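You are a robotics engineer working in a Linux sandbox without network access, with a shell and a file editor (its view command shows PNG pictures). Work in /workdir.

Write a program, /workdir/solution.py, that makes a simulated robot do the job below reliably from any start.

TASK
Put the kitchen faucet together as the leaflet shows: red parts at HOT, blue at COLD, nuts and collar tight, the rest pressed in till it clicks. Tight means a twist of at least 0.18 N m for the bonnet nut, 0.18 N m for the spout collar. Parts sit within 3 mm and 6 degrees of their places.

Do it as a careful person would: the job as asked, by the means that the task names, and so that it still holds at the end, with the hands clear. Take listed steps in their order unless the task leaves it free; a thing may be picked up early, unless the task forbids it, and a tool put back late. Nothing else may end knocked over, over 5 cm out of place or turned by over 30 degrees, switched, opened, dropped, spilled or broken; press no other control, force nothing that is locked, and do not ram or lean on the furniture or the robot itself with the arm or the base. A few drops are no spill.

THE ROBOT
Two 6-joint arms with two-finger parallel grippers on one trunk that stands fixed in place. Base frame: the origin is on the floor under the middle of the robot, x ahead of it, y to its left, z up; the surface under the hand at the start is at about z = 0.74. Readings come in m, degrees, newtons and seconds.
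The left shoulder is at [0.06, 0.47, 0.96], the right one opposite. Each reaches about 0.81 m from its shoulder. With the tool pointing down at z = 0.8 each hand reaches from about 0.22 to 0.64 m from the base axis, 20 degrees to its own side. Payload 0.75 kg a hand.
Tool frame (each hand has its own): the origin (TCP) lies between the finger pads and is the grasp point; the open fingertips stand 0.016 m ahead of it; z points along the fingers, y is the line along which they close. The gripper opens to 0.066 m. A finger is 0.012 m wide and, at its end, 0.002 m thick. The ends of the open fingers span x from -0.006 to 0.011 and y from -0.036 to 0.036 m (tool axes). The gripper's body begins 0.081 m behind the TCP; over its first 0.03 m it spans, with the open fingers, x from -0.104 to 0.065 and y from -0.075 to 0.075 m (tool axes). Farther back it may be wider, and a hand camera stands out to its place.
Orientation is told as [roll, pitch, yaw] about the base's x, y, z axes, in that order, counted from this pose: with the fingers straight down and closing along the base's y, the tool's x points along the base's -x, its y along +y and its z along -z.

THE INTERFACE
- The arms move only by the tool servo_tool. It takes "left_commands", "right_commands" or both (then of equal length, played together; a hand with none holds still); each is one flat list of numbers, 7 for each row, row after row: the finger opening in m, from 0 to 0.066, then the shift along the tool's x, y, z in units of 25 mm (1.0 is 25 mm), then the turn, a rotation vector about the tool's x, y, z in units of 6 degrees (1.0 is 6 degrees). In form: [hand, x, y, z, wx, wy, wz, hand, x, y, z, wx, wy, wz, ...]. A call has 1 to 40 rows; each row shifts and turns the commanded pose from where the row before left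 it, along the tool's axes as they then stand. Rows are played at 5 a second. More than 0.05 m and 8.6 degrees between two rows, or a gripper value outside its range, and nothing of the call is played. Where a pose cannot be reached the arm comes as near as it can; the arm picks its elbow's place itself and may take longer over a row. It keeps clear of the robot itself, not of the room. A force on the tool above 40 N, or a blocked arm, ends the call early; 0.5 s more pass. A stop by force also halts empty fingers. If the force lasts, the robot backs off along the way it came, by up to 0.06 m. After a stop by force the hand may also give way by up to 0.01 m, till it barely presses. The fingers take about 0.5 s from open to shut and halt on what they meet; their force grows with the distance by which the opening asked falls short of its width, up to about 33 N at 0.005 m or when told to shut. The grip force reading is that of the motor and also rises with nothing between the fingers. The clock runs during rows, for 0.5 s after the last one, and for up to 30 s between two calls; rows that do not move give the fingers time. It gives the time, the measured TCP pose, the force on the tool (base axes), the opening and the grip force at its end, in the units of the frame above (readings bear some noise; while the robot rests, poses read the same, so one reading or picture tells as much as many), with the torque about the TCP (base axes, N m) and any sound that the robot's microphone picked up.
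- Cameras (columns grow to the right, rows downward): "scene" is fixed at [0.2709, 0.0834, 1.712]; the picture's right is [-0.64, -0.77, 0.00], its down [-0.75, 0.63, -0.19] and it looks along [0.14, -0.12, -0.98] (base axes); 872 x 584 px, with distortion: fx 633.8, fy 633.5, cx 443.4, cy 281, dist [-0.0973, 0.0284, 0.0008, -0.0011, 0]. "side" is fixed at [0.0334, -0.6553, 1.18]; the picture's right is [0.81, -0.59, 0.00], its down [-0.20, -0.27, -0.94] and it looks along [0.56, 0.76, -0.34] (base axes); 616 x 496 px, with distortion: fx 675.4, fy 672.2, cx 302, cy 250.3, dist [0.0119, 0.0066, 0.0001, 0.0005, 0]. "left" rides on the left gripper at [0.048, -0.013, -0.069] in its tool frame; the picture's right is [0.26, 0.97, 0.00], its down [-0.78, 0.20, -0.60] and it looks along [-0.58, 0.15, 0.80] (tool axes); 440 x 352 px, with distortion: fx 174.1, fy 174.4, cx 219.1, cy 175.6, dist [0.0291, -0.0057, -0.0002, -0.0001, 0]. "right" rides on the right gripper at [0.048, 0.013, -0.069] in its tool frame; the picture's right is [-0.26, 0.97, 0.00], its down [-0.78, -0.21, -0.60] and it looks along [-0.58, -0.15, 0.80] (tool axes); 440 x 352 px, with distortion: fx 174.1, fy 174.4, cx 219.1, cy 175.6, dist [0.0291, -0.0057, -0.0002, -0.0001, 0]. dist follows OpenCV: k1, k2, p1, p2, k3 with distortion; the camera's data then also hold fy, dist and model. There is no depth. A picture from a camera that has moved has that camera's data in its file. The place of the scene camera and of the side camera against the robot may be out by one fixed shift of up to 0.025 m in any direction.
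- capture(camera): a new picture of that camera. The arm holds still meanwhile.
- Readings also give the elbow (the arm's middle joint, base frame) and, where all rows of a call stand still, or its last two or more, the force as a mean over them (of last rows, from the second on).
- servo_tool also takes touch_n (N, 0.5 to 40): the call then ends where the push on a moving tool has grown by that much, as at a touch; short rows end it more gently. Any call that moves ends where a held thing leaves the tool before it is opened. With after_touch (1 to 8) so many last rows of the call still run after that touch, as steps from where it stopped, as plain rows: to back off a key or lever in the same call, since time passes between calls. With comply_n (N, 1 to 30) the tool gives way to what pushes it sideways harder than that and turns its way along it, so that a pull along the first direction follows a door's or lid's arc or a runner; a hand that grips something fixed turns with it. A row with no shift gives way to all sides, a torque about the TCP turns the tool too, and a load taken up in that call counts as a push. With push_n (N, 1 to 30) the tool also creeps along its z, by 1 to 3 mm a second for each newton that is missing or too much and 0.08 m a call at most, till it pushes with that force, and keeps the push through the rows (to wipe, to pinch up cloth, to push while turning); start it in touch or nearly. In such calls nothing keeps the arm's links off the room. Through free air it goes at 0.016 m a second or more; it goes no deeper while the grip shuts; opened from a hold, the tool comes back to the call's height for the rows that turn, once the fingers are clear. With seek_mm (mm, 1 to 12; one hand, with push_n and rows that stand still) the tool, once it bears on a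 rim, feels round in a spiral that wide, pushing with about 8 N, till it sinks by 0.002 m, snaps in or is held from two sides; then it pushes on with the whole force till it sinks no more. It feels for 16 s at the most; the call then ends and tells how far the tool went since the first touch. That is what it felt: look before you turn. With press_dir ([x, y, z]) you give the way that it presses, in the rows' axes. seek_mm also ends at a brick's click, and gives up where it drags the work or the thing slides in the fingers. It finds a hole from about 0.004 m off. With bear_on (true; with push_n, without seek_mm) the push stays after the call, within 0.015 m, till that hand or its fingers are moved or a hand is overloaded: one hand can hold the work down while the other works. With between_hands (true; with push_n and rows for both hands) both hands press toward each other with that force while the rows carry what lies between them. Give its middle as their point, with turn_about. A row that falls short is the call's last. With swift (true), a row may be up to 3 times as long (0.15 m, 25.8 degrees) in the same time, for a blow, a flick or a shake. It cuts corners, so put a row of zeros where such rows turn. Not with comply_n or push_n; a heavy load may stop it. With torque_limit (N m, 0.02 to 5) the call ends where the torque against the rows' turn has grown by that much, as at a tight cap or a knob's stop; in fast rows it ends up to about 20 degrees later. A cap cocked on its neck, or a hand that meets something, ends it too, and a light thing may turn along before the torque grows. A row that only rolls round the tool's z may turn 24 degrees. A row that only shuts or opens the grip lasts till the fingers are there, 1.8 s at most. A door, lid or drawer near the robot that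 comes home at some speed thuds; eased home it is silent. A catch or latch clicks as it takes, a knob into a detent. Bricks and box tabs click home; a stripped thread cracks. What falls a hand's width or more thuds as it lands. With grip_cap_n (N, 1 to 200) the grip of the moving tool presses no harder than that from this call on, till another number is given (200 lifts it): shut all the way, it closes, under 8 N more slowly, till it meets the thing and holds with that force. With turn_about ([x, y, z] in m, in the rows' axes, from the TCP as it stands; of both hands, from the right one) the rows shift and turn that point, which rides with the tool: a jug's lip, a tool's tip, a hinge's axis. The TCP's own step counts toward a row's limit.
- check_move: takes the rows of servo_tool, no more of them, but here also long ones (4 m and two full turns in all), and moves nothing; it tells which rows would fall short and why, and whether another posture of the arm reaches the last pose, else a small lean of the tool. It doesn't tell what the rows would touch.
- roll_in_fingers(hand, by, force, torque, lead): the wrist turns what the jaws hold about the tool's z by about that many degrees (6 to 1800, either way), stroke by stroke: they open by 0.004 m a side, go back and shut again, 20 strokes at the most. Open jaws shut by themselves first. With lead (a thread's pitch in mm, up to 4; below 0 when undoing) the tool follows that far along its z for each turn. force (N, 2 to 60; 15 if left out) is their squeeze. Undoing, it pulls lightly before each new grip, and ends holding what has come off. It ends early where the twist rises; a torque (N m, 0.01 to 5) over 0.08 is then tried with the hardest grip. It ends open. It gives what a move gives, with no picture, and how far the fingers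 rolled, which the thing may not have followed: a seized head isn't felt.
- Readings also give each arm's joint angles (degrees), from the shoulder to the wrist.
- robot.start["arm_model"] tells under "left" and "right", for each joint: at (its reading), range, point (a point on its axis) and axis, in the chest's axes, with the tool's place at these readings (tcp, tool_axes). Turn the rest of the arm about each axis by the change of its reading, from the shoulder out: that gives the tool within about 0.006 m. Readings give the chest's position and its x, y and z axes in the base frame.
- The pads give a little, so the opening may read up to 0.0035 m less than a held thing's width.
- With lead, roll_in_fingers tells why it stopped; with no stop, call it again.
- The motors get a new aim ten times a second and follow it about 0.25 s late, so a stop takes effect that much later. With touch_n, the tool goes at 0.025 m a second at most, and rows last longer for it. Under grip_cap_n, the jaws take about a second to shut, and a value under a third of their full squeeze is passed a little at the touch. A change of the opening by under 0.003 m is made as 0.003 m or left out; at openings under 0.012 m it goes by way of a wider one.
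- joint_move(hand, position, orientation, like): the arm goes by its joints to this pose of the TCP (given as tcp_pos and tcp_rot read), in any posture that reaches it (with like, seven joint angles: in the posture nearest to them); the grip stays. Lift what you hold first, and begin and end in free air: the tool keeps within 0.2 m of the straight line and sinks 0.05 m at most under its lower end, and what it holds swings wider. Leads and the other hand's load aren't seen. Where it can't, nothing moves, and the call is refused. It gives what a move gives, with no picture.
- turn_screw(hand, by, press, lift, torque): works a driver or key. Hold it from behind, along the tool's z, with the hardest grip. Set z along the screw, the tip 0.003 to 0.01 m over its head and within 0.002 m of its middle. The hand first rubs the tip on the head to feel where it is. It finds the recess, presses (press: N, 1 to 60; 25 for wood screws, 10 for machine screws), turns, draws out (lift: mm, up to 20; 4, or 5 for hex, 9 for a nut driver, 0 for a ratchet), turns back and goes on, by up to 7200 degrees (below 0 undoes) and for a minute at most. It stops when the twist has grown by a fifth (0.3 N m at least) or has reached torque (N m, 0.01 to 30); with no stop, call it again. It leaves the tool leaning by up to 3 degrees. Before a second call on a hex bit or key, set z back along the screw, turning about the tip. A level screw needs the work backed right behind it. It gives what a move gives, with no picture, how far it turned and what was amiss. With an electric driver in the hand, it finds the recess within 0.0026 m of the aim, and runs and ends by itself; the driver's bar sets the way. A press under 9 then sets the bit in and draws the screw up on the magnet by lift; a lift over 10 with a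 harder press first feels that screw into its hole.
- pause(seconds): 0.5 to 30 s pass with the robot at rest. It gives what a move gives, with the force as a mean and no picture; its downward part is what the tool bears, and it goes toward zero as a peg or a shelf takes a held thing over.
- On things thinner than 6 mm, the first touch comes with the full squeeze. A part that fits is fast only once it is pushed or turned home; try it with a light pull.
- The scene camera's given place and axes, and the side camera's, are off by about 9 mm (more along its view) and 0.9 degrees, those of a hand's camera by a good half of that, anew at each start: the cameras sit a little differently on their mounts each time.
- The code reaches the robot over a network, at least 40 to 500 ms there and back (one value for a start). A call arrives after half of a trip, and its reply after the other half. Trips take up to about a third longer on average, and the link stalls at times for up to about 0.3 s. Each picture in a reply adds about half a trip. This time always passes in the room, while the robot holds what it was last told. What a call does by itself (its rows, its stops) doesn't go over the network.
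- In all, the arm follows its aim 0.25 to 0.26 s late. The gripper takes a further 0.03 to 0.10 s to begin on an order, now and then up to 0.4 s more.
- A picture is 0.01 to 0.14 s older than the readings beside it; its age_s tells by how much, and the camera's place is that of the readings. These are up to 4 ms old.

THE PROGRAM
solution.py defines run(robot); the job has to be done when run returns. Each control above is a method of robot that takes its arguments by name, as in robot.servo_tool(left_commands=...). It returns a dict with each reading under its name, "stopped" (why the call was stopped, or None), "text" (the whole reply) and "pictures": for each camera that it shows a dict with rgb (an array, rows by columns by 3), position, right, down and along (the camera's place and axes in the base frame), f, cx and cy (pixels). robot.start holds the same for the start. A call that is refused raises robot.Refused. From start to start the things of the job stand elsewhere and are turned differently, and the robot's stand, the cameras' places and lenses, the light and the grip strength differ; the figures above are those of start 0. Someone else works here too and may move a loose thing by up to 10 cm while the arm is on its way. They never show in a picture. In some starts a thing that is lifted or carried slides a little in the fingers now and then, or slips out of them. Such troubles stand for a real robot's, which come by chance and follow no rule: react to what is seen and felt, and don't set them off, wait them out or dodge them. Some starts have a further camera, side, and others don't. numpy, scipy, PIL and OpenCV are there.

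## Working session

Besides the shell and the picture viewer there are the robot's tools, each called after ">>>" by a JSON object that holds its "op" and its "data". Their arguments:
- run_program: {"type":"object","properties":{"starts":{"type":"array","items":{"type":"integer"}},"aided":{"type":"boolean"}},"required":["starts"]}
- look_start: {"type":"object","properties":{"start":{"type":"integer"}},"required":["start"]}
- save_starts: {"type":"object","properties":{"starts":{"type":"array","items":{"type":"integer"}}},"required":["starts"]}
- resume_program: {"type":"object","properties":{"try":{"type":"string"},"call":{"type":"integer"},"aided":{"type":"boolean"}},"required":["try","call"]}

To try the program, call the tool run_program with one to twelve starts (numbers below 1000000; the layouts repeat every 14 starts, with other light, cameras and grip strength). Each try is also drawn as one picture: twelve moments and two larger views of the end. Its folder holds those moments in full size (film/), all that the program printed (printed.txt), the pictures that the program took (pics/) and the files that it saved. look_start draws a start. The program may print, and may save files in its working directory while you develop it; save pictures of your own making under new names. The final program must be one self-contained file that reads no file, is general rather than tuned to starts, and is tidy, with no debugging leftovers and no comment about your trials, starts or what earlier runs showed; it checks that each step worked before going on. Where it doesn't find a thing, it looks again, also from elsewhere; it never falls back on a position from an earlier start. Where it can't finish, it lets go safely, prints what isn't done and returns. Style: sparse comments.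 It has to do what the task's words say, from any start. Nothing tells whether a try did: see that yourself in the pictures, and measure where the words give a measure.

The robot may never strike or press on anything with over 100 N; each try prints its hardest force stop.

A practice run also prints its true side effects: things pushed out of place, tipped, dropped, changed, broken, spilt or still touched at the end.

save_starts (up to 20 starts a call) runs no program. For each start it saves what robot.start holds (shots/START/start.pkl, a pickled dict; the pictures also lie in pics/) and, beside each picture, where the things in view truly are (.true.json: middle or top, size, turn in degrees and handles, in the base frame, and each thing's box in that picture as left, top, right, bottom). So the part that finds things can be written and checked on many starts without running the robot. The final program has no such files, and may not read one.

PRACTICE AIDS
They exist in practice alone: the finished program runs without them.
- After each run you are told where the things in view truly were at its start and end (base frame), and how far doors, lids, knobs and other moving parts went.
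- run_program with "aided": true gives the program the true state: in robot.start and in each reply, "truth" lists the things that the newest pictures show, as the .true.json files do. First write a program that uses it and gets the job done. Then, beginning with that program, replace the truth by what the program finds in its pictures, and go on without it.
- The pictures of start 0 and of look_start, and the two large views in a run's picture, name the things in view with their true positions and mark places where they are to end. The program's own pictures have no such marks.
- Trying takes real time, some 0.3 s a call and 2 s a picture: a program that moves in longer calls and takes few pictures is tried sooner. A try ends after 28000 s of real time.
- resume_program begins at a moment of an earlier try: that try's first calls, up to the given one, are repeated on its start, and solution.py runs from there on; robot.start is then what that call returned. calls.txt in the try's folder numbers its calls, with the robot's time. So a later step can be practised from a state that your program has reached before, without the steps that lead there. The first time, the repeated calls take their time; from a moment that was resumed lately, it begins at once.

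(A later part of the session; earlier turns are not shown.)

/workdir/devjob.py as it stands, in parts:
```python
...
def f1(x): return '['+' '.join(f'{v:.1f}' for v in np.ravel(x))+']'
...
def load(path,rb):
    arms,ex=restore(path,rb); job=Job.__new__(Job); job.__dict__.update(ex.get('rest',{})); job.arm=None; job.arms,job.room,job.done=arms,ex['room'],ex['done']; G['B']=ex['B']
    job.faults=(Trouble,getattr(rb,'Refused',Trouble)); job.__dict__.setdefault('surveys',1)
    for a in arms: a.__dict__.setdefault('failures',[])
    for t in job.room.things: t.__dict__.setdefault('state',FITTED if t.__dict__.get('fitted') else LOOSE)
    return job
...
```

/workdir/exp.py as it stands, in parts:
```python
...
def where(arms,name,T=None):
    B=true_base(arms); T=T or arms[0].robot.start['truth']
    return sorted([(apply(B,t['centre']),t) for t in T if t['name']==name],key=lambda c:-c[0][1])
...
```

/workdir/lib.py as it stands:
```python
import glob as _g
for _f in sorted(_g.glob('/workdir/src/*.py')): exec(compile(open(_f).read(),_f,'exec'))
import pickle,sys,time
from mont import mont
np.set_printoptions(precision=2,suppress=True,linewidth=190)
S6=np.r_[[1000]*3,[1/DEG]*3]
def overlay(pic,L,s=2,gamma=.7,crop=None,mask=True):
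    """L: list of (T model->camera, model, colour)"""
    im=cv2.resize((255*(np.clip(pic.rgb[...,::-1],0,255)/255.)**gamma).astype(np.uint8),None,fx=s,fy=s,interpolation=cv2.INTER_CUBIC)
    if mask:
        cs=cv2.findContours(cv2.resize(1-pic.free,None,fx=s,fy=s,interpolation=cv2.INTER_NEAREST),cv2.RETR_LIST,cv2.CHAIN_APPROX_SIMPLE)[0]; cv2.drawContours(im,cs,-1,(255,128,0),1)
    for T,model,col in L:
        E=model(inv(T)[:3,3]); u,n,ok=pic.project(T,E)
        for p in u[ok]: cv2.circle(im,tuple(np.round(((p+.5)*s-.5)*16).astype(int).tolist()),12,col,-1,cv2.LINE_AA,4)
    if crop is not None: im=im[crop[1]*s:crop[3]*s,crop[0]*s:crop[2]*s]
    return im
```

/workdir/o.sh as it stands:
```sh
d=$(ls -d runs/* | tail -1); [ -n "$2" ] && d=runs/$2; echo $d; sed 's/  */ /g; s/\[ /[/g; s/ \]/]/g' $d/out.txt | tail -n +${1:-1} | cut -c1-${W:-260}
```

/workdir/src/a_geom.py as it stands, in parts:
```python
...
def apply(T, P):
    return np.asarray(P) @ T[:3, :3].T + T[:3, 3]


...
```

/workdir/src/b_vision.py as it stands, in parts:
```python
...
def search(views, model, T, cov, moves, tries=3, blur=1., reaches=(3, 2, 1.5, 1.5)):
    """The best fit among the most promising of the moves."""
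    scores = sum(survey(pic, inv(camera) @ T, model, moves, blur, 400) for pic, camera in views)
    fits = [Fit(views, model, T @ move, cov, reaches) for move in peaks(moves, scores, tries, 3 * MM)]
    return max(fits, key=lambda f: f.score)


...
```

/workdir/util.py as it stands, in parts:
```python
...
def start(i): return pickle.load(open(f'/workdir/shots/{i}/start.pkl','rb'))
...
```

```bash
cd /workdir && W=150 sh o.sh 1 032_start74 | awk '/STEP 10/,/TROUBLE/' | tail -n +8 | head -34; W=150 sh o.sh 1 032_start74 | tail -32 | head -22; python - <<'E'
import pickle
L=pickle.load(open('/workdir/runs/032_start74/log.pkl','rb'))
for n,name,k,r in L:
    if 'seek_mm' in k: print(n,{a:b for a,b in r.items() if a not in('text','truth') and not a.startswith(('left','right','chest'))})
E
```

```text
855 t1485 way r 22 rows 61 nodes 10 edges 0.5s toll 2.1
857 t1492 inspect reg[0.0 -0.4 -0.1] q 0.67 s 13 d [-0.3 0.1 1.2 -0.0 0.1 0.0] w 17.1 foot[1.4 0.2 63.7] tilt[-0.2 -0.1] | true-est [-0.9 -1.7 2.3] ya
863 t1498 inspect reg[0.1 -0.4 0.1] q 0.54 s 11 d [0.5 -0.0 -0.2 0.0 -0.0 -0.0] w 17.1 foot[-1.2 0.2 50.5] tilt[-0.3 -0.1] | true-est [-1.3 -0.8 2.5] 
868 t1503 inspect reg[0.1 0.1 -0.0] q 0.63 s 13 d [-0.1 0.0 0.2 0.0 0.0 -0.0] w 17.1 foot[-0.9 -0.2 49.6] tilt[-0.1 0.0] | true-est [-0.5 -1.4 2.4] ya
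869 t1505 push 0 r F[-8.3 -6.5 0.0] Mz 0.05 w 17.1 foot[1.0 1.1 46.8] tilt[-0.1 -0.0] 
870 t1506 push 4 r F[1.5 1.7 5.2] Mz 0.09 w 17.1 foot[-0.2 0.1 43.9] tilt[0.3 -0.0] 
871 t1508 push 8 r F[3.4 3.8 9.2] Mz -0.07 w 17.1 foot[0.3 0.1 43.4] tilt[0.1 0.0] 
872 t1509 push 0 r F[1.6 0.9 3.8] Mz 0.06 w 17.1 foot[0.6 0.5 42.9] tilt[-0.2 0.1] 
874 t1528 SEEK r F[3.6 2.4 -2.0] Mz -0.03 w 17.1 foot[0.9 0.6 41.4] tilt[-1.6 -1.3] []
875 t1529 push 4 r F[0.7 -0.2 6.9] Mz -0.02 w 17.1 foot[-0.7 -1.7 44.5] tilt[-0.4 0.2] 
876 t1530 push 8 r F[1.7 2.1 8.9] Mz -0.11 w 17.1 foot[-1.4 -2.3 44.4] tilt[0.1 0.3] 
877 t1532 push 12 r F[1.0 1.8 12.6] Mz -0.03 w 17.1 foot[-1.5 -2.4 44.7] tilt[0.3 0.2] 
878 t1533 push 16 r F[0.4 -0.5 14.0] Mz -0.08 w 17.1 foot[-1.7 -2.6 44.7] tilt[0.4 0.4] 
879 t1534 push 20 r F[-0.7 -0.6 18.0] Mz -0.02 w 17.1 foot[-2.0 -2.9 44.6] tilt[0.3 0.7] 
880 t1535 push 24 r F[-1.0 -0.7 19.7] Mz 0.05 w 17.1 foot[-2.7 -3.3 44.4] tilt[0.6 0.9] 
881 t1537 push 28 r F[6.6 5.4 25.8] Mz 0.07 w 17.1 foot[-2.8 -3.3 44.1] tilt[0.7 0.8] 
882 t1539 push 0 r F[-6.4 -4.5 0.9] Mz -0.01 w 17.1 foot[-1.7 -3.6 44.2] tilt[0.1 0.7] 
883 t1541 push 0 r F[-4.2 -3.6 0.6] Mz -0.03 w 17.1 foot[0.8 -1.6 46.3] tilt[-0.5 0.2] 
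884 t1542 push 0 r F[1.1 0.2 -4.5] Mz 0.10 w 17.1 foot[0.6 -1.3 57.1] tilt[-0.3 0.1] 
885 t1542 inspect reg[-0.0 0.1 -0.1] q 0.61 s 12 d [-0.6 -0.0 -0.3 -0.0 0.0 0.0] w 17.1 foot[0.9 -0.9 57.8] tilt[-0.3 0.1] | true-est [-1.4 -1.6 2.2] 
891 t1548 inspect reg[0.1 -0.1 0.1] q 0.56 s 11 d [0.2 -0.0 0.2 0.0 0.0 -0.0] w 17.1 foot[0.8 -0.9 52.1] tilt[-0.3 0.1] | true-est [-1.2 -0.7 2.9] yaw
896 t1553 inspect reg[0.0 -0.1 -0.1] q 0.48 s 10 d [0.1 0.0 -0.0 -0.0 -0.0 0.0] w 17.1 foot[0.5 -0.9 51.6] tilt[-0.1 0.0] | true-est [-0.9 -1.7 3.4] y
897 t1555 push 0 r F[1.7 3.0 1.7] Mz -0.05 w 17.1 foot[-0.6 -1.7 45.2] tilt[0.0 0.2] 
898 t1556 push 4 r F[5.0 3.2 9.4] Mz -0.06 w 17.1 foot[-0.9 -1.6 44.2] tilt[0.1 0.2] 
899 t1558 push 8 r F[3.3 1.2 11.6] Mz -0.07 w 17.1 foot[-1.0 -1.6 44.2] tilt[0.0 0.3] 
900 t1559 push 0 r F[-0.2 0.6 5.1] Mz -0.06 w 17.1 foot[-0.8 -1.3 44.2] tilt[-0.0 0.2] 
902 t1578 SEEK r F[-3.1 -3.5 -1.6] Mz 0.02 w 17.1 foot[1.1 0.7 41.4] tilt[-0.0 -0.4] []
903 t1580 push 4 r F[2.3 1.6 5.8] Mz 0.10 w 17.1 foot[1.0 0.6 41.2] tilt[-0.2 0.0] 
904 t1581 push 8 r F[-0.4 0.8 7.1] Mz -0.02 w 17.1 foot[0.9 0.6 41.1] tilt[-0.1 0.0] 
905 t1582 push 12 r F[4.9 5.3 11.8] Mz -0.08 w 17.1 foot[1.0 0.5 41.0] tilt[-0.2 -0.0] 
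906 t1584 push 16 r F[7.2 6.9 14.0] Mz 0.02 w 17.1 foot[0.9 0.5 41.0] tilt[-0.1 -0.0] 
907 t1585 push 20 r F[2.3 3.9 16.4] Mz -0.07 w 17.1 foot[0.9 0.5 40.9] tilt[-0.0 0.0] 
908 t1586 push 24 r F[7.4 8.3 21.0] Mz 0.15 w 17.1 foot[1.0 0.5 40.8] tilt[-0.0 0.0] 
909 t1588 push 28 r F[10.9 11.1 25.7] Mz -0.05 w 17.1 foot[0.9 0.5 40.8] tilt[0.0 -0.0] 
1016 t1785 push 24 r F[5.9 6.5 23.5] Mz 0.06 w 17.1 foot[-0.5 -0.6 42.3] tilt[0.0 0.2] 
1017 t1786 push 28 r F[15.5 13.4 28.2] Mz 0.04 w 17.1 foot[-0.5 -0.6 42.3] tilt[0.0 0.2] 
1018 t1789 push 0 r F[5.3 4.7 6.4] Mz 0.00 w 17.1 foot[-0.3 -0.4 42.6] tilt[0.1 0.0] 
1020 t1793 TROUBLE Trouble the blue button isn't home
1020 t1793 pick right blue button [0.0 -101.6 877.6] az 45 lean 20 strain 1.3
1022 t1797 locate reg[0.2 0.1 0.0] q 0.56 s 22 alt [0.9 0.3] d [-0.2 0.0 0.0] | true-est [0.7 -0.7 1.4] yaw -30 tilt 0
1024 t1799 locate reg[-0.2 0.1 -0.1] q 0.41 s 16 alt [] d [-0.4 -2.1 -0.0] | true-est [2.1 0.9 1.5] yaw -30 tilt 0
1026 t1801 locate reg[-0.1 -0.3 0.2] q 0.37 s 15 alt [] d [-0.1 -0.2 -0.0] | true-est [2.3 1.0 1.5] yaw -30 tilt 0
1028 t1805 grip r F[-1.2 -0.3 3.2] Mz -0.05 w 17.1 33.0 
1029 t1807 push 0 r F[1.5 1.4 -4.0] Mz 0.09 w 17.1 foot[-1.0 -2.6 60.2] tilt[0.4 0.1] 
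1030 t1809 push 0 r F[0.6 0.5 -3.9] Mz 0.08 w 17.1 foot[-1.6 -2.1 80.8] tilt[0.1 0.1] 
1031 t1809 inspect reg[0.1 0.3 -0.1] q 0.76 s 14 d [-1.1 0.1 -0.7 0.0 -0.0 -0.0] w 17.1 foot[-1.1 -1.3 82.1] tilt[0.1 0.1] | true-est [1.6 0.8 -0.1] y
1033 t1810 inspect reg[-0.0 0.0 0.1] q 0.75 s 14 d [-0.1 0.0 0.0 -0.0 0.0 0.0] w 17.1 foot[-0.7 -0.1 64.9] tilt[-0.0 0.0] | true-est [1.3 0.6 -0.9] ya
1039 t1817 inspect reg[0.1 -0.1 0.1] q 0.66 s 13 d [0.5 -0.0 -0.1 0.0 -0.0 -0.0] w 17.1 foot[-0.8 0.6 50.3] tilt[0.1 -0.1] | true-est [1.4 0.9 -0.3] y
1044 t1822 inspect reg[-0.0 -0.2 -0.2] q 0.68 s 14 d [0.1 0.0 -0.0 0.0 -0.0 -0.0] w 17.1 foot[0.5 -0.1 49.2] tilt[0.0 0.1] | true-est [2.1 1.6 -0.2] y
1045 t1824 push 0 r F[4.6 2.4 6.7] Mz 0.13 w 17.1 foot[-0.4 -0.0 46.6] tilt[0.2 0.0] 
1046 t1825 push 4 r F[4.7 3.6 5.8] Mz 0.09 w 17.1 foot[-1.4 -1.3 42.9] tilt[0.2 0.3] snap
1047 t1826 push 0 r F[0.3 0.9 5.0] Mz -0.01 w 17.1 foot[-1.4 -1.3 42.8] tilt[0.4 0.1] 
1048 t1828 push 0 r F[-9.6 -8.5 1.9] Mz 0.03 w 17.1 foot[-1.4 -1.2 42.8] tilt[0.4 0.3] 
1051 t1832 CHECK blue button reg[0.2 0.3 -0.2] rise -0.8 q 0.54 yaw -30.1 | true-est [0.6 -0.6 -0.3] yaw -30 tilt 0
FINAL spout bushing | true-est [0.5 -0.2 0.0] yaw -45 tilt 0
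FINAL red cartridge | true-est [0.4 0.2 0.0] yaw -18 tilt 0
67 {'stopped': 'stopped in row 3 (right hand): it sank and bears again, or is held from two sides; the commanded pose is now the measured one', 'time': 161.8, 'the right tool went since the first touch': [0.001, 0.0006, -0.0187], 'stopped in row 3 (right hand)': 'it sank and bears again, or is held from two sides; the commanded pose is now the measured one'}
180 {'stopped': 'stopped in row 3 (right hand): it sank and bears again, or is held from two sides; the commanded pose is now the measured one', 'time': 332.7, 'the right tool went since the first touch': [-0.0015, -0.0016, -0.0092], 'stopped in row 3 (right hand)': 'it sank and bears again, or is held from two sides; the commanded pose is now the measured one'}
220 {'stopped': 'stopped in row 3 (left hand): it sank and bears again, or is held from two sides; the commanded pose is now the measured one', 'time': 396.7, 'the left tool went since the first touch': [-0.0015, 0.0024, -0.0056], 'stopped in row 3 (left hand)': 'it sank and bears again, or is held from two sides; the commanded pose is now the measured one'}
873 {'stopped': None, 'time': 1526.6, 'the right tool went since the first touch': [-0.0004, -0.0004, 0.0001]}
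901 {'stopped': None, 'time': 1577.5, 'the right tool went since the first touch': [0.0009, 0.0002, -0.0002]}
928 {'stopped': None, 'time': 1626.0, 'the right tool went since the first touch': [-0.0002, -0.0008, 0.0]}
960 {'stopped': None, 'time': 1684.7, 'the right tool went since the first touch': [-0.0005, 0.0001, 0.0001]}
984 {'stopped': None, 'time': 1730.0, 'the right tool went since the first touch': [-0.0003, -0.0009, 0.0001]}
1009 {'stopped': None, 'time': 1776.0, 'the right tool went since the first touch': [0.0001, -0.0011, 0.0003]}
```

```bash
cd /workdir && W=330 sh o.sh 1 032_start63 | awk '/^69[0-9] /,/^76[0-9] /' | grep -v TRUTH | head -30; W=250 sh o.sh 1 032_start63 | awk '/STEP 10/,/CHECK/' | grep -v TRUTH | head -12
```

```text
690 t1131 push 12 r F[1.3 1.8 11.7] Mz -0.11 w 17.1 foot[-0.7 -0.9 -27.6] tilt[0.1 0.1] yaw 0.3 
691 t1132 push 16 r F[3.7 2.1 14.7] Mz -0.11 w 17.1 foot[-1.4 -1.0 -27.7] tilt[0.3 0.0] yaw 0.2 
692 t1133 push 20 r F[-4.1 -3.6 16.8] Mz -0.22 w 17.1 foot[-1.6 -1.3 -28.4] tilt[0.6 0.1] yaw 0.2 snap
693 t1135 push 0 r F[-3.5 -3.1 0.7] Mz -0.29 w 17.1 foot[-0.6 0.1 -28.7] tilt[0.3 -0.1] yaw -0.1 
696 t1139 CHECK spout reg[0.0 -0.2 -0.0] rise -2.6 q 0.79 yaw 0.6 | true-est [1.8 0.6 0.0] yaw 1 tilt 0
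696 t1139 STEP 7 cross handle cpu 83
696 t1139 pick left cross handle [-131.6 -45.7 740.4] az -33 lean 28 strain 1.9
697 t1145 way l 16 rows 64 nodes 6 edges 0.4s toll 0.5
699 t1149 TROUBLE Lost the cross handle isn't in its place
699 t1149 way l 19 rows 62 nodes 11 edges 0.5s toll 0.5
720 t1198 stock 10 pics: cartridge board [-22.8 261.4 739.8], spout board [-33.7 -235.2 740.1], cross handle [-114.0 50.6 740.1], cross handle [-202.8 -147.6 740.2], red button [8.3 254.9 752.9], blue button [-218.2 -38.3 740.2]
720 t1198 TROUBLE Lost the cross handle is out of reach
729 t1228 way l 10 rows 73 nodes 12 edges 0.6s toll 0.0
731 t1232 way l 15 rows 74 nodes 16 edges 0.8s toll 0.0
740 t1254 way r 11 rows 72 nodes 8 edges 0.4s toll 0.0
742 t1257 stock 10 pics: cartridge board [-23.1 261.4 740.0], spout board [-34.3 -234.8 740.3], cross handle [-113.6 51.1 740.1], cross handle [-202.4 -147.3 740.2], red button [8.7 254.5 752.9], blue button [-217.7 -35.6 753.0]
742 t1257 pick left cross handle [-113.6 51.1 740.1] az -35 lean 10 strain 5.0
742 t1257 way r 15 rows 72 nodes 17 edges 0.8s toll 0.0
743 t1270 way l 21 rows 73 nodes 15 edges 0.7s toll 2.5
745 t1276 locate reg[0.4 0.1 0.0] q 0.60 s 83 alt [] d [-0.4 0.7 0.9] | true-est [-0.7 -1.2 -0.1] yaw 10 tilt 0
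747 t1278 locate reg[-0.1 0.1 0.2] q 0.52 s 71 alt [] d [0.2 -0.1 -0.5] | true-est [-0.9 -1.1 -0.1] yaw 10 tilt 0
750 t1280 locate reg[0.0 0.1 -0.3] q 0.56 s 76 alt [] d [-0.3 -0.3 -0.9] | true-est [-0.6 -0.7 -0.1] yaw 10 tilt 0
752 t1284 grip l F[0.3 -0.7 0.1] Mz 0.00 w 25.5 29.3 
755 t1287 inspect reg[-0.0 -0.0 -0.2] q 0.60 s 62 d [-0.6 0.1 -2.6 -0.0 -0.4 -0.1] w 25.5 foot[-114.2 -46.4 -55.5] tilt[-0.2 -0.1] yaw 9.6 | true-est [2.4 -1.7 -4.5] yaw 11 tilt 3
755 t1287 way l 16 rows 109 nodes 78 edges 2.0s toll 0.3
757 t1294 inspect reg[-0.4 0.2 0.6] q 0.57 s 58 d [-0.0 -0.0 0.4 0.1 0.3 0.4] w 25.5 foot[-1.9 1.7 43.4] tilt[0.7 -0.7] yaw -0.6 | true-est [2.1 -1.7 -2.4] yaw 1 tilt 3
763 t1299 inspect-SLID reg[-0.2 0.0 0.0] q 0.69 s 71 d [-1.0 0.0 0.7 0.1 -3.7 0.3] w 25.5 foot[1.2 -2.0 34.2] tilt[-2.4 2.5] yaw -0.2 | true-est [-0.9 0.0 -2.2] yaw 2 tilt 4
860 t1417 STEP 10 blue button cpu 117
860 t1417 pick right blue button [-217.7 -35.6 753.0] az 60 lean 20 strain 0.3
863 t1427 locate reg[-0.4 -0.3 0.0] q 0.36 s 14 alt [0.9 0.0 0.0] d [-8.6 -8.6 -0.0] | true-est [8.7 6.7 -13.0] yaw -57 tilt 0
863 t1427 pick right blue button [-226.4 -44.2 753.0] az 60 lean 20 strain 0.3
865 t1430 locate reg[0.1 0.0 0.0] q 0.33 s 13 alt [0.1 0.6] d [-0.7 0.3 0.0] | true-est [9.3 6.4 -13.0] yaw -57 tilt 0
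867 t1432 TROUBLE Lost the blue button isn't in its place
876 t1453 way l 14 rows 76 nodes 10 edges 0.6s toll 0.1
878 t1458 way l 13 rows 78 nodes 7 edges 0.5s toll 0.0
887 t1480 way r 14 rows 79 nodes 5 edges 0.4s toll 0.0
889 t1484 stock 10 pics: cartridge board [-23.0 262.0 739.8], spout board [-34.7 -235.0 739.9], blue button [-218.0 -37.1 740.1]
889 t1484 pick right blue button [-218.0 -37.1 740.1] az 60 lean 20 strain 0.4
889 t1484 way r 10 rows 74 nodes 5 edges 0.4s toll 0.0
```

```bash
cd /workdir && W=190 sh o.sh 1 032_start74 | awk '/STEP 10/,/^857/'; cat > t57.py <<'E'
from devjob import *
import glob,re
for run in sorted(glob.glob('runs/'+sys.argv[1]+'*')):
    D=pickle.load(open(run+'/pics.pkl','rb')); lines={int(l.split()[0]):l for l in open(run+'/out.txt') if 'inspect' in l}
    out=[]; last=None
    for d in D:
        if d['tag']=='inspect' and d['held'] is not None and sys.argv[2] in d['L'][0][0] and d['n'] in lines:
            m=re.search(r'true-est \[(.*?)\]',lines[d['n']]); T=d['L'][0][1]
            if m and T[2,3]>.86:
                e=np.array(m.group(1).split(),float); pad=apply(inv(d['held']),PAD)*1000; lean=np.degrees(np.arccos(-d['held'][2,2]))
                if d['L'][0][0]!=last: out.append('')
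                last=d['L'][0][0]; out[-1]=out[-1] or f"{last[:4]} lean {lean:.0f} est {pad[2]:.1f} true {pad[2]-e[2]:.1f} xy-err {f1(e[:2])}"
    print(run[-2:],' | '.join(out))
E
python t57.py 032 BUTTON
```

```text
842 t1462 STEP 10 blue button cpu 95
842 t1462 pick right blue button [-220.9 -52.2 740.0] az 60 lean 20 strain 0.4
845 t1472 locate reg- q 0.78 s 31 alt [0.0 0.0] d [0.3 1.8 -0.0] | true-est [0.6 -2.8 -0.1] yaw -16 tilt 0
847 t1474 locate reg- q 0.66 s 26 alt [] d [0.1 0.8 -0.0] | true-est [0.3 -3.6 -0.1] yaw -16 tilt 0
850 t1478 locate reg- q 0.52 s 21 alt [] d [-0.1 -0.7 -0.0] | true-est [0.5 -2.9 -0.1] yaw -16 tilt 0
852 t1482 grip r F[2.9 6.8 0.3] Mz -0.07 w 17.1 30.4 
855 t1485 inspect reg[-0.6 -0.4 -0.0] q 0.86 s 17 d [0.2 0.0 -1.0 -0.0 -0.1 0.0] w 17.1 foot[-220.3 49.5 -56.0] tilt[0.1 0.1] | true-est [0.8 -1.3 -0.0] yaw -16 tilt 1
855 t1485 way r 22 rows 61 nodes 10 edges 0.5s toll 2.1
857 t1492 inspect reg[0.0 -0.4 -0.1] q 0.67 s 13 d [-0.3 0.1 1.2 -0.0 0.1 0.0] w 17.1 foot[1.4 0.2 63.7] tilt[-0.2 -0.1] | true-est [-0.9 -1.7 2.3] yaw -31 tilt 1
63 RED_ lean 20 est 12.1 true 13.0 xy-err [0.7 -0.8] | BLUE lean 20 est 13.2 true 13.0 xy-err [0.0 -0.1]
64 RED_ lean 10 est 13.4 true 13.1 xy-err [0.5 -0.7] | BLUE lean 28 est 10.6 true 10.8 xy-err [0.4 0.5]
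65 RED_ lean 10 est 11.8 true 11.1 xy-err [0.7 0.0] | BLUE lean 20 est 12.5 true 12.6 xy-err [1.7 0.8]
66 RED_ lean 20 est 12.5 true 11.8 xy-err [1.0 0.2] | BLUE lean 20 est 11.4 true 13.0 xy-err [3.1 1.4]
67 RED_ lean 10 est 12.3 true 11.7 xy-err [1.0 -0.5] | BLUE lean 20 est 15.1 true 14.5 xy-err [0.5 -0.3]
68 RED_ lean 20 est 13.6 true 13.5 xy-err [-0.1 -0.3] | BLUE lean 20 est 12.9 true 12.6 xy-err [0.6 -0.2]
69 RED_ lean 10 est 11.8 true 11.7 xy-err [1.7 -0.9] | BLUE lean 20 est 11.2 true 12.1 xy-err [2.4 0.4]
70 RED_ lean 10 est 12.5 true 11.5 xy-err [0.7 -0.0] | BLUE lean 20 est 12.7 true 13.5 xy-err [0.8 0.0]
71 RED_ lean 10 est 11.6 true 11.4 xy-err [0.6 -0.8] | BLUE lean 20 est 11.8 true 10.7 xy-err [0.6 -0.3]
72 RED_ lean 10 est 12.8 true 12.9 xy-err [0.7 -0.5] | BLUE lean 20 est 11.5 true 11.1 xy-err [0.6 0.0]
73 RED_ lean 10 est 13.4 true 13.5 xy-err [0.4 -0.8] | BLUE lean 20 est 11.8 true 11.9 xy-err [0.7 0.2]
74 RED_ lean 10 est 11.4 true 11.6 xy-err [1.0 -1.0] | BLUE lean 20 est 11.1 true 8.8 xy-err [-0.9 -1.7]
```

```bash
cd /workdir && cat > t58.py <<'E'
from devjob import *
import glob
for run in sorted(glob.glob('runs/032*'))[:6]:
    M=[m for m in pickle.load(open(run+'/moves.pkl','rb'))]
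    for side in('left','right'):
        S=[m for m in M if m['side']==side and not m['load'] and m['rows']==1]
        out=[]
        for j in range(6):
            d=np.array([(m['q']-m['q0'])[j] for m in S])/DEG; off=np.array([((m['q']-m['aim'])/m['heft'])[j] for m in S])/DEG
            a,b=off[d>.03],off[d<-.03]
            out.append(f"{(b.mean()+a.mean())/2:5.2f} {(b.mean()-a.mean())/2:4.2f} ±{np.r_[a-a.mean(),b-b.mean()].std():.2f}" if len(a)>2 and len(b)>2 else '       -        ')
        print(run[-2:],side[0],len(S),' | '.join(out))
print(SAG/DEG,FRICTION/DEG)
# settle steps: wanted vs got
for j in range(6):
    X=[]
    for run in sorted(glob.glob('runs/032*')):
        for m in pickle.load(open(run+'/moves.pkl','rb')):
            if not m['load'] and m['rows']==1: X.append(((m['goal']-m['q0'])[j]/DEG,(m['q']-m['goal'])[j]/DEG,(m['q']-m['q0'])[j]/DEG))
    X=np.array(X); s=np.sign(X[:,0]); print(j,end=' ')
    for lo,hi in((-1,1e-4),(1e-4,.1),(.1,.2),(.2,.4),(.4,1),(1,9)):
        k=(abs(X[:,0])>lo)&(abs(X[:,0])<=hi)
        if k.sum()>5: e=X[k,1]*np.where(s[k]==0,1,s[k]); print(f"[{hi}] n{k.sum()} {e.mean():.2f}±{e.std():.2f} stuck {(abs(X[k,2])<.02).mean():.2f}",end=' ')
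    print()
E
python t58.py; python - <<'E'
import pickle,numpy as np
s=pickle.load(open('/workdir/shots/42/start.pkl','rb')); print(s['arm_model']['left']['range'])
E
```

```text
63 l 59 -0.07 0.34 ±0.13 |  1.03 0.66 ±0.31 |  1.28 0.34 ±0.54 |  0.13 -0.05 ±0.18 | -0.29 -0.09 ±0.28 | -0.18 0.02 ±0.30
63 r 55 -0.02 0.24 ±0.12 |  1.59 0.46 ±0.58 | -0.04 0.24 ±0.46 | -0.19 0.23 ±0.39 |  0.56 -0.17 ±0.23 |  0.13 0.15 ±0.27
64 l 74 -0.02 0.22 ±0.13 |  1.24 0.74 ±0.23 |  0.25 0.37 ±0.53 | -0.10 -0.14 ±0.41 |  0.46 -0.07 ±0.32 |  0.02 -0.05 ±0.46
64 r 53  0.04 0.22 ±0.15 |  1.52 0.59 ±0.54 |  0.46 0.21 ±0.34 | -0.16 0.03 ±0.39 |  0.42 -0.17 ±0.22 |  0.05 0.04 ±0.21
65 l 52  0.06 0.36 ±0.14 |  1.40 0.75 ±0.25 |  0.34 0.35 ±0.59 | -0.03 -0.07 ±0.19 |  0.20 -0.11 ±0.29 |  0.01 0.01 ±0.20
65 r 47 -0.12 0.23 ±0.14 |  1.39 0.60 ±0.37 |  0.57 0.19 ±0.55 | -0.17 0.00 ±0.32 | -0.04 -0.17 ±0.31 | -0.01 0.09 ±0.23
66 l 34 -0.07 0.27 ±0.10 |  1.33 0.67 ±0.38 |  0.37 0.35 ±0.36 | -0.01 -0.10 ±0.22 |  0.19 -0.08 ±0.16 | -0.17 0.05 ±0.34
66 r 90 -0.09 0.24 ±0.09 |  1.59 0.71 ±0.33 | -0.04 0.23 ±0.49 |  0.00 -0.13 ±0.38 |  0.37 -0.13 ±0.29 |  0.04 -0.03 ±0.33
67 l 84 -0.02 0.33 ±0.16 |  1.28 0.68 ±0.32 |  0.79 0.19 ±0.46 | -0.00 -0.08 ±0.17 | -0.16 -0.13 ±0.31 | -0.10 -0.00 ±0.21
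67 r 70 -0.18 0.24 ±0.27 |  1.44 0.53 ±0.63 | -0.02 0.29 ±0.50 |  0.12 -0.08 ±0.58 |  0.57 -0.17 ±0.30 | -0.32 -0.01 ±0.60
68 l 108 -0.14 0.26 ±0.20 |  1.71 0.79 ±0.27 | -0.21 0.54 ±0.66 |  0.38 -0.01 ±0.32 |  0.46 -0.09 ±0.42 | -0.42 0.09 ±0.39
68 r 54  0.08 0.23 ±0.11 |  1.36 0.61 ±0.41 |  0.57 0.30 ±0.25 |  0.01 -0.07 ±0.24 |  0.16 -0.13 ±0.20 |  0.01 -0.05 ±0.22
[0.   1.19 0.57 0.   0.05 0.  ] [0.25 0.7  0.38 0.12 0.08 0.29]
0 [0.0001] n676 0.00±0.04 stuck 0.59 [0.1] n508 -0.01±0.08 stuck 0.43 [0.2] n362 -0.01±0.10 stuck 0.16 [0.4] n48 0.03±0.13 stuck 0.08 
1 [0.0001] n672 0.02±0.11 stuck 0.25 [0.1] n138 -0.01±0.11 stuck 0.31 [0.2] n451 -0.02±0.15 stuck 0.25 [0.4] n303 -0.04±0.18 stuck 0.07 [1] n33 -0.04±0.20 stuck 0.06 
2 [0.0001] n324 -0.01±0.20 stuck 0.23 [0.1] n177 0.12±0.23 stuck 0.12 [0.2] n399 0.09±0.26 stuck 0.12 [0.4] n493 0.07±0.31 stuck 0.06 [1] n201 -0.07±0.40 stuck 0.05 
3 [0.0001] n1570 0.00±0.20 stuck 0.30 [0.4] n7 -0.39±0.38 stuck 0.00 [1] n14 -0.28±0.18 stuck 0.14 
4 [0.0001] n1584 0.00±0.28 stuck 0.11 [0.4] n6 0.12±0.24 stuck 0.00 
5 [0.0001] n1568 -0.00±0.21 stuck 0.33 [1] n22 0.05±0.46 stuck 0.09 
[[-175.0, 175.0], [-104.0, 70.0], [0.0, 0.0], [2.0, 178.0], [-175.0, 175.0], [-105.0, 126.0], [-175.0, 175.0]]
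```

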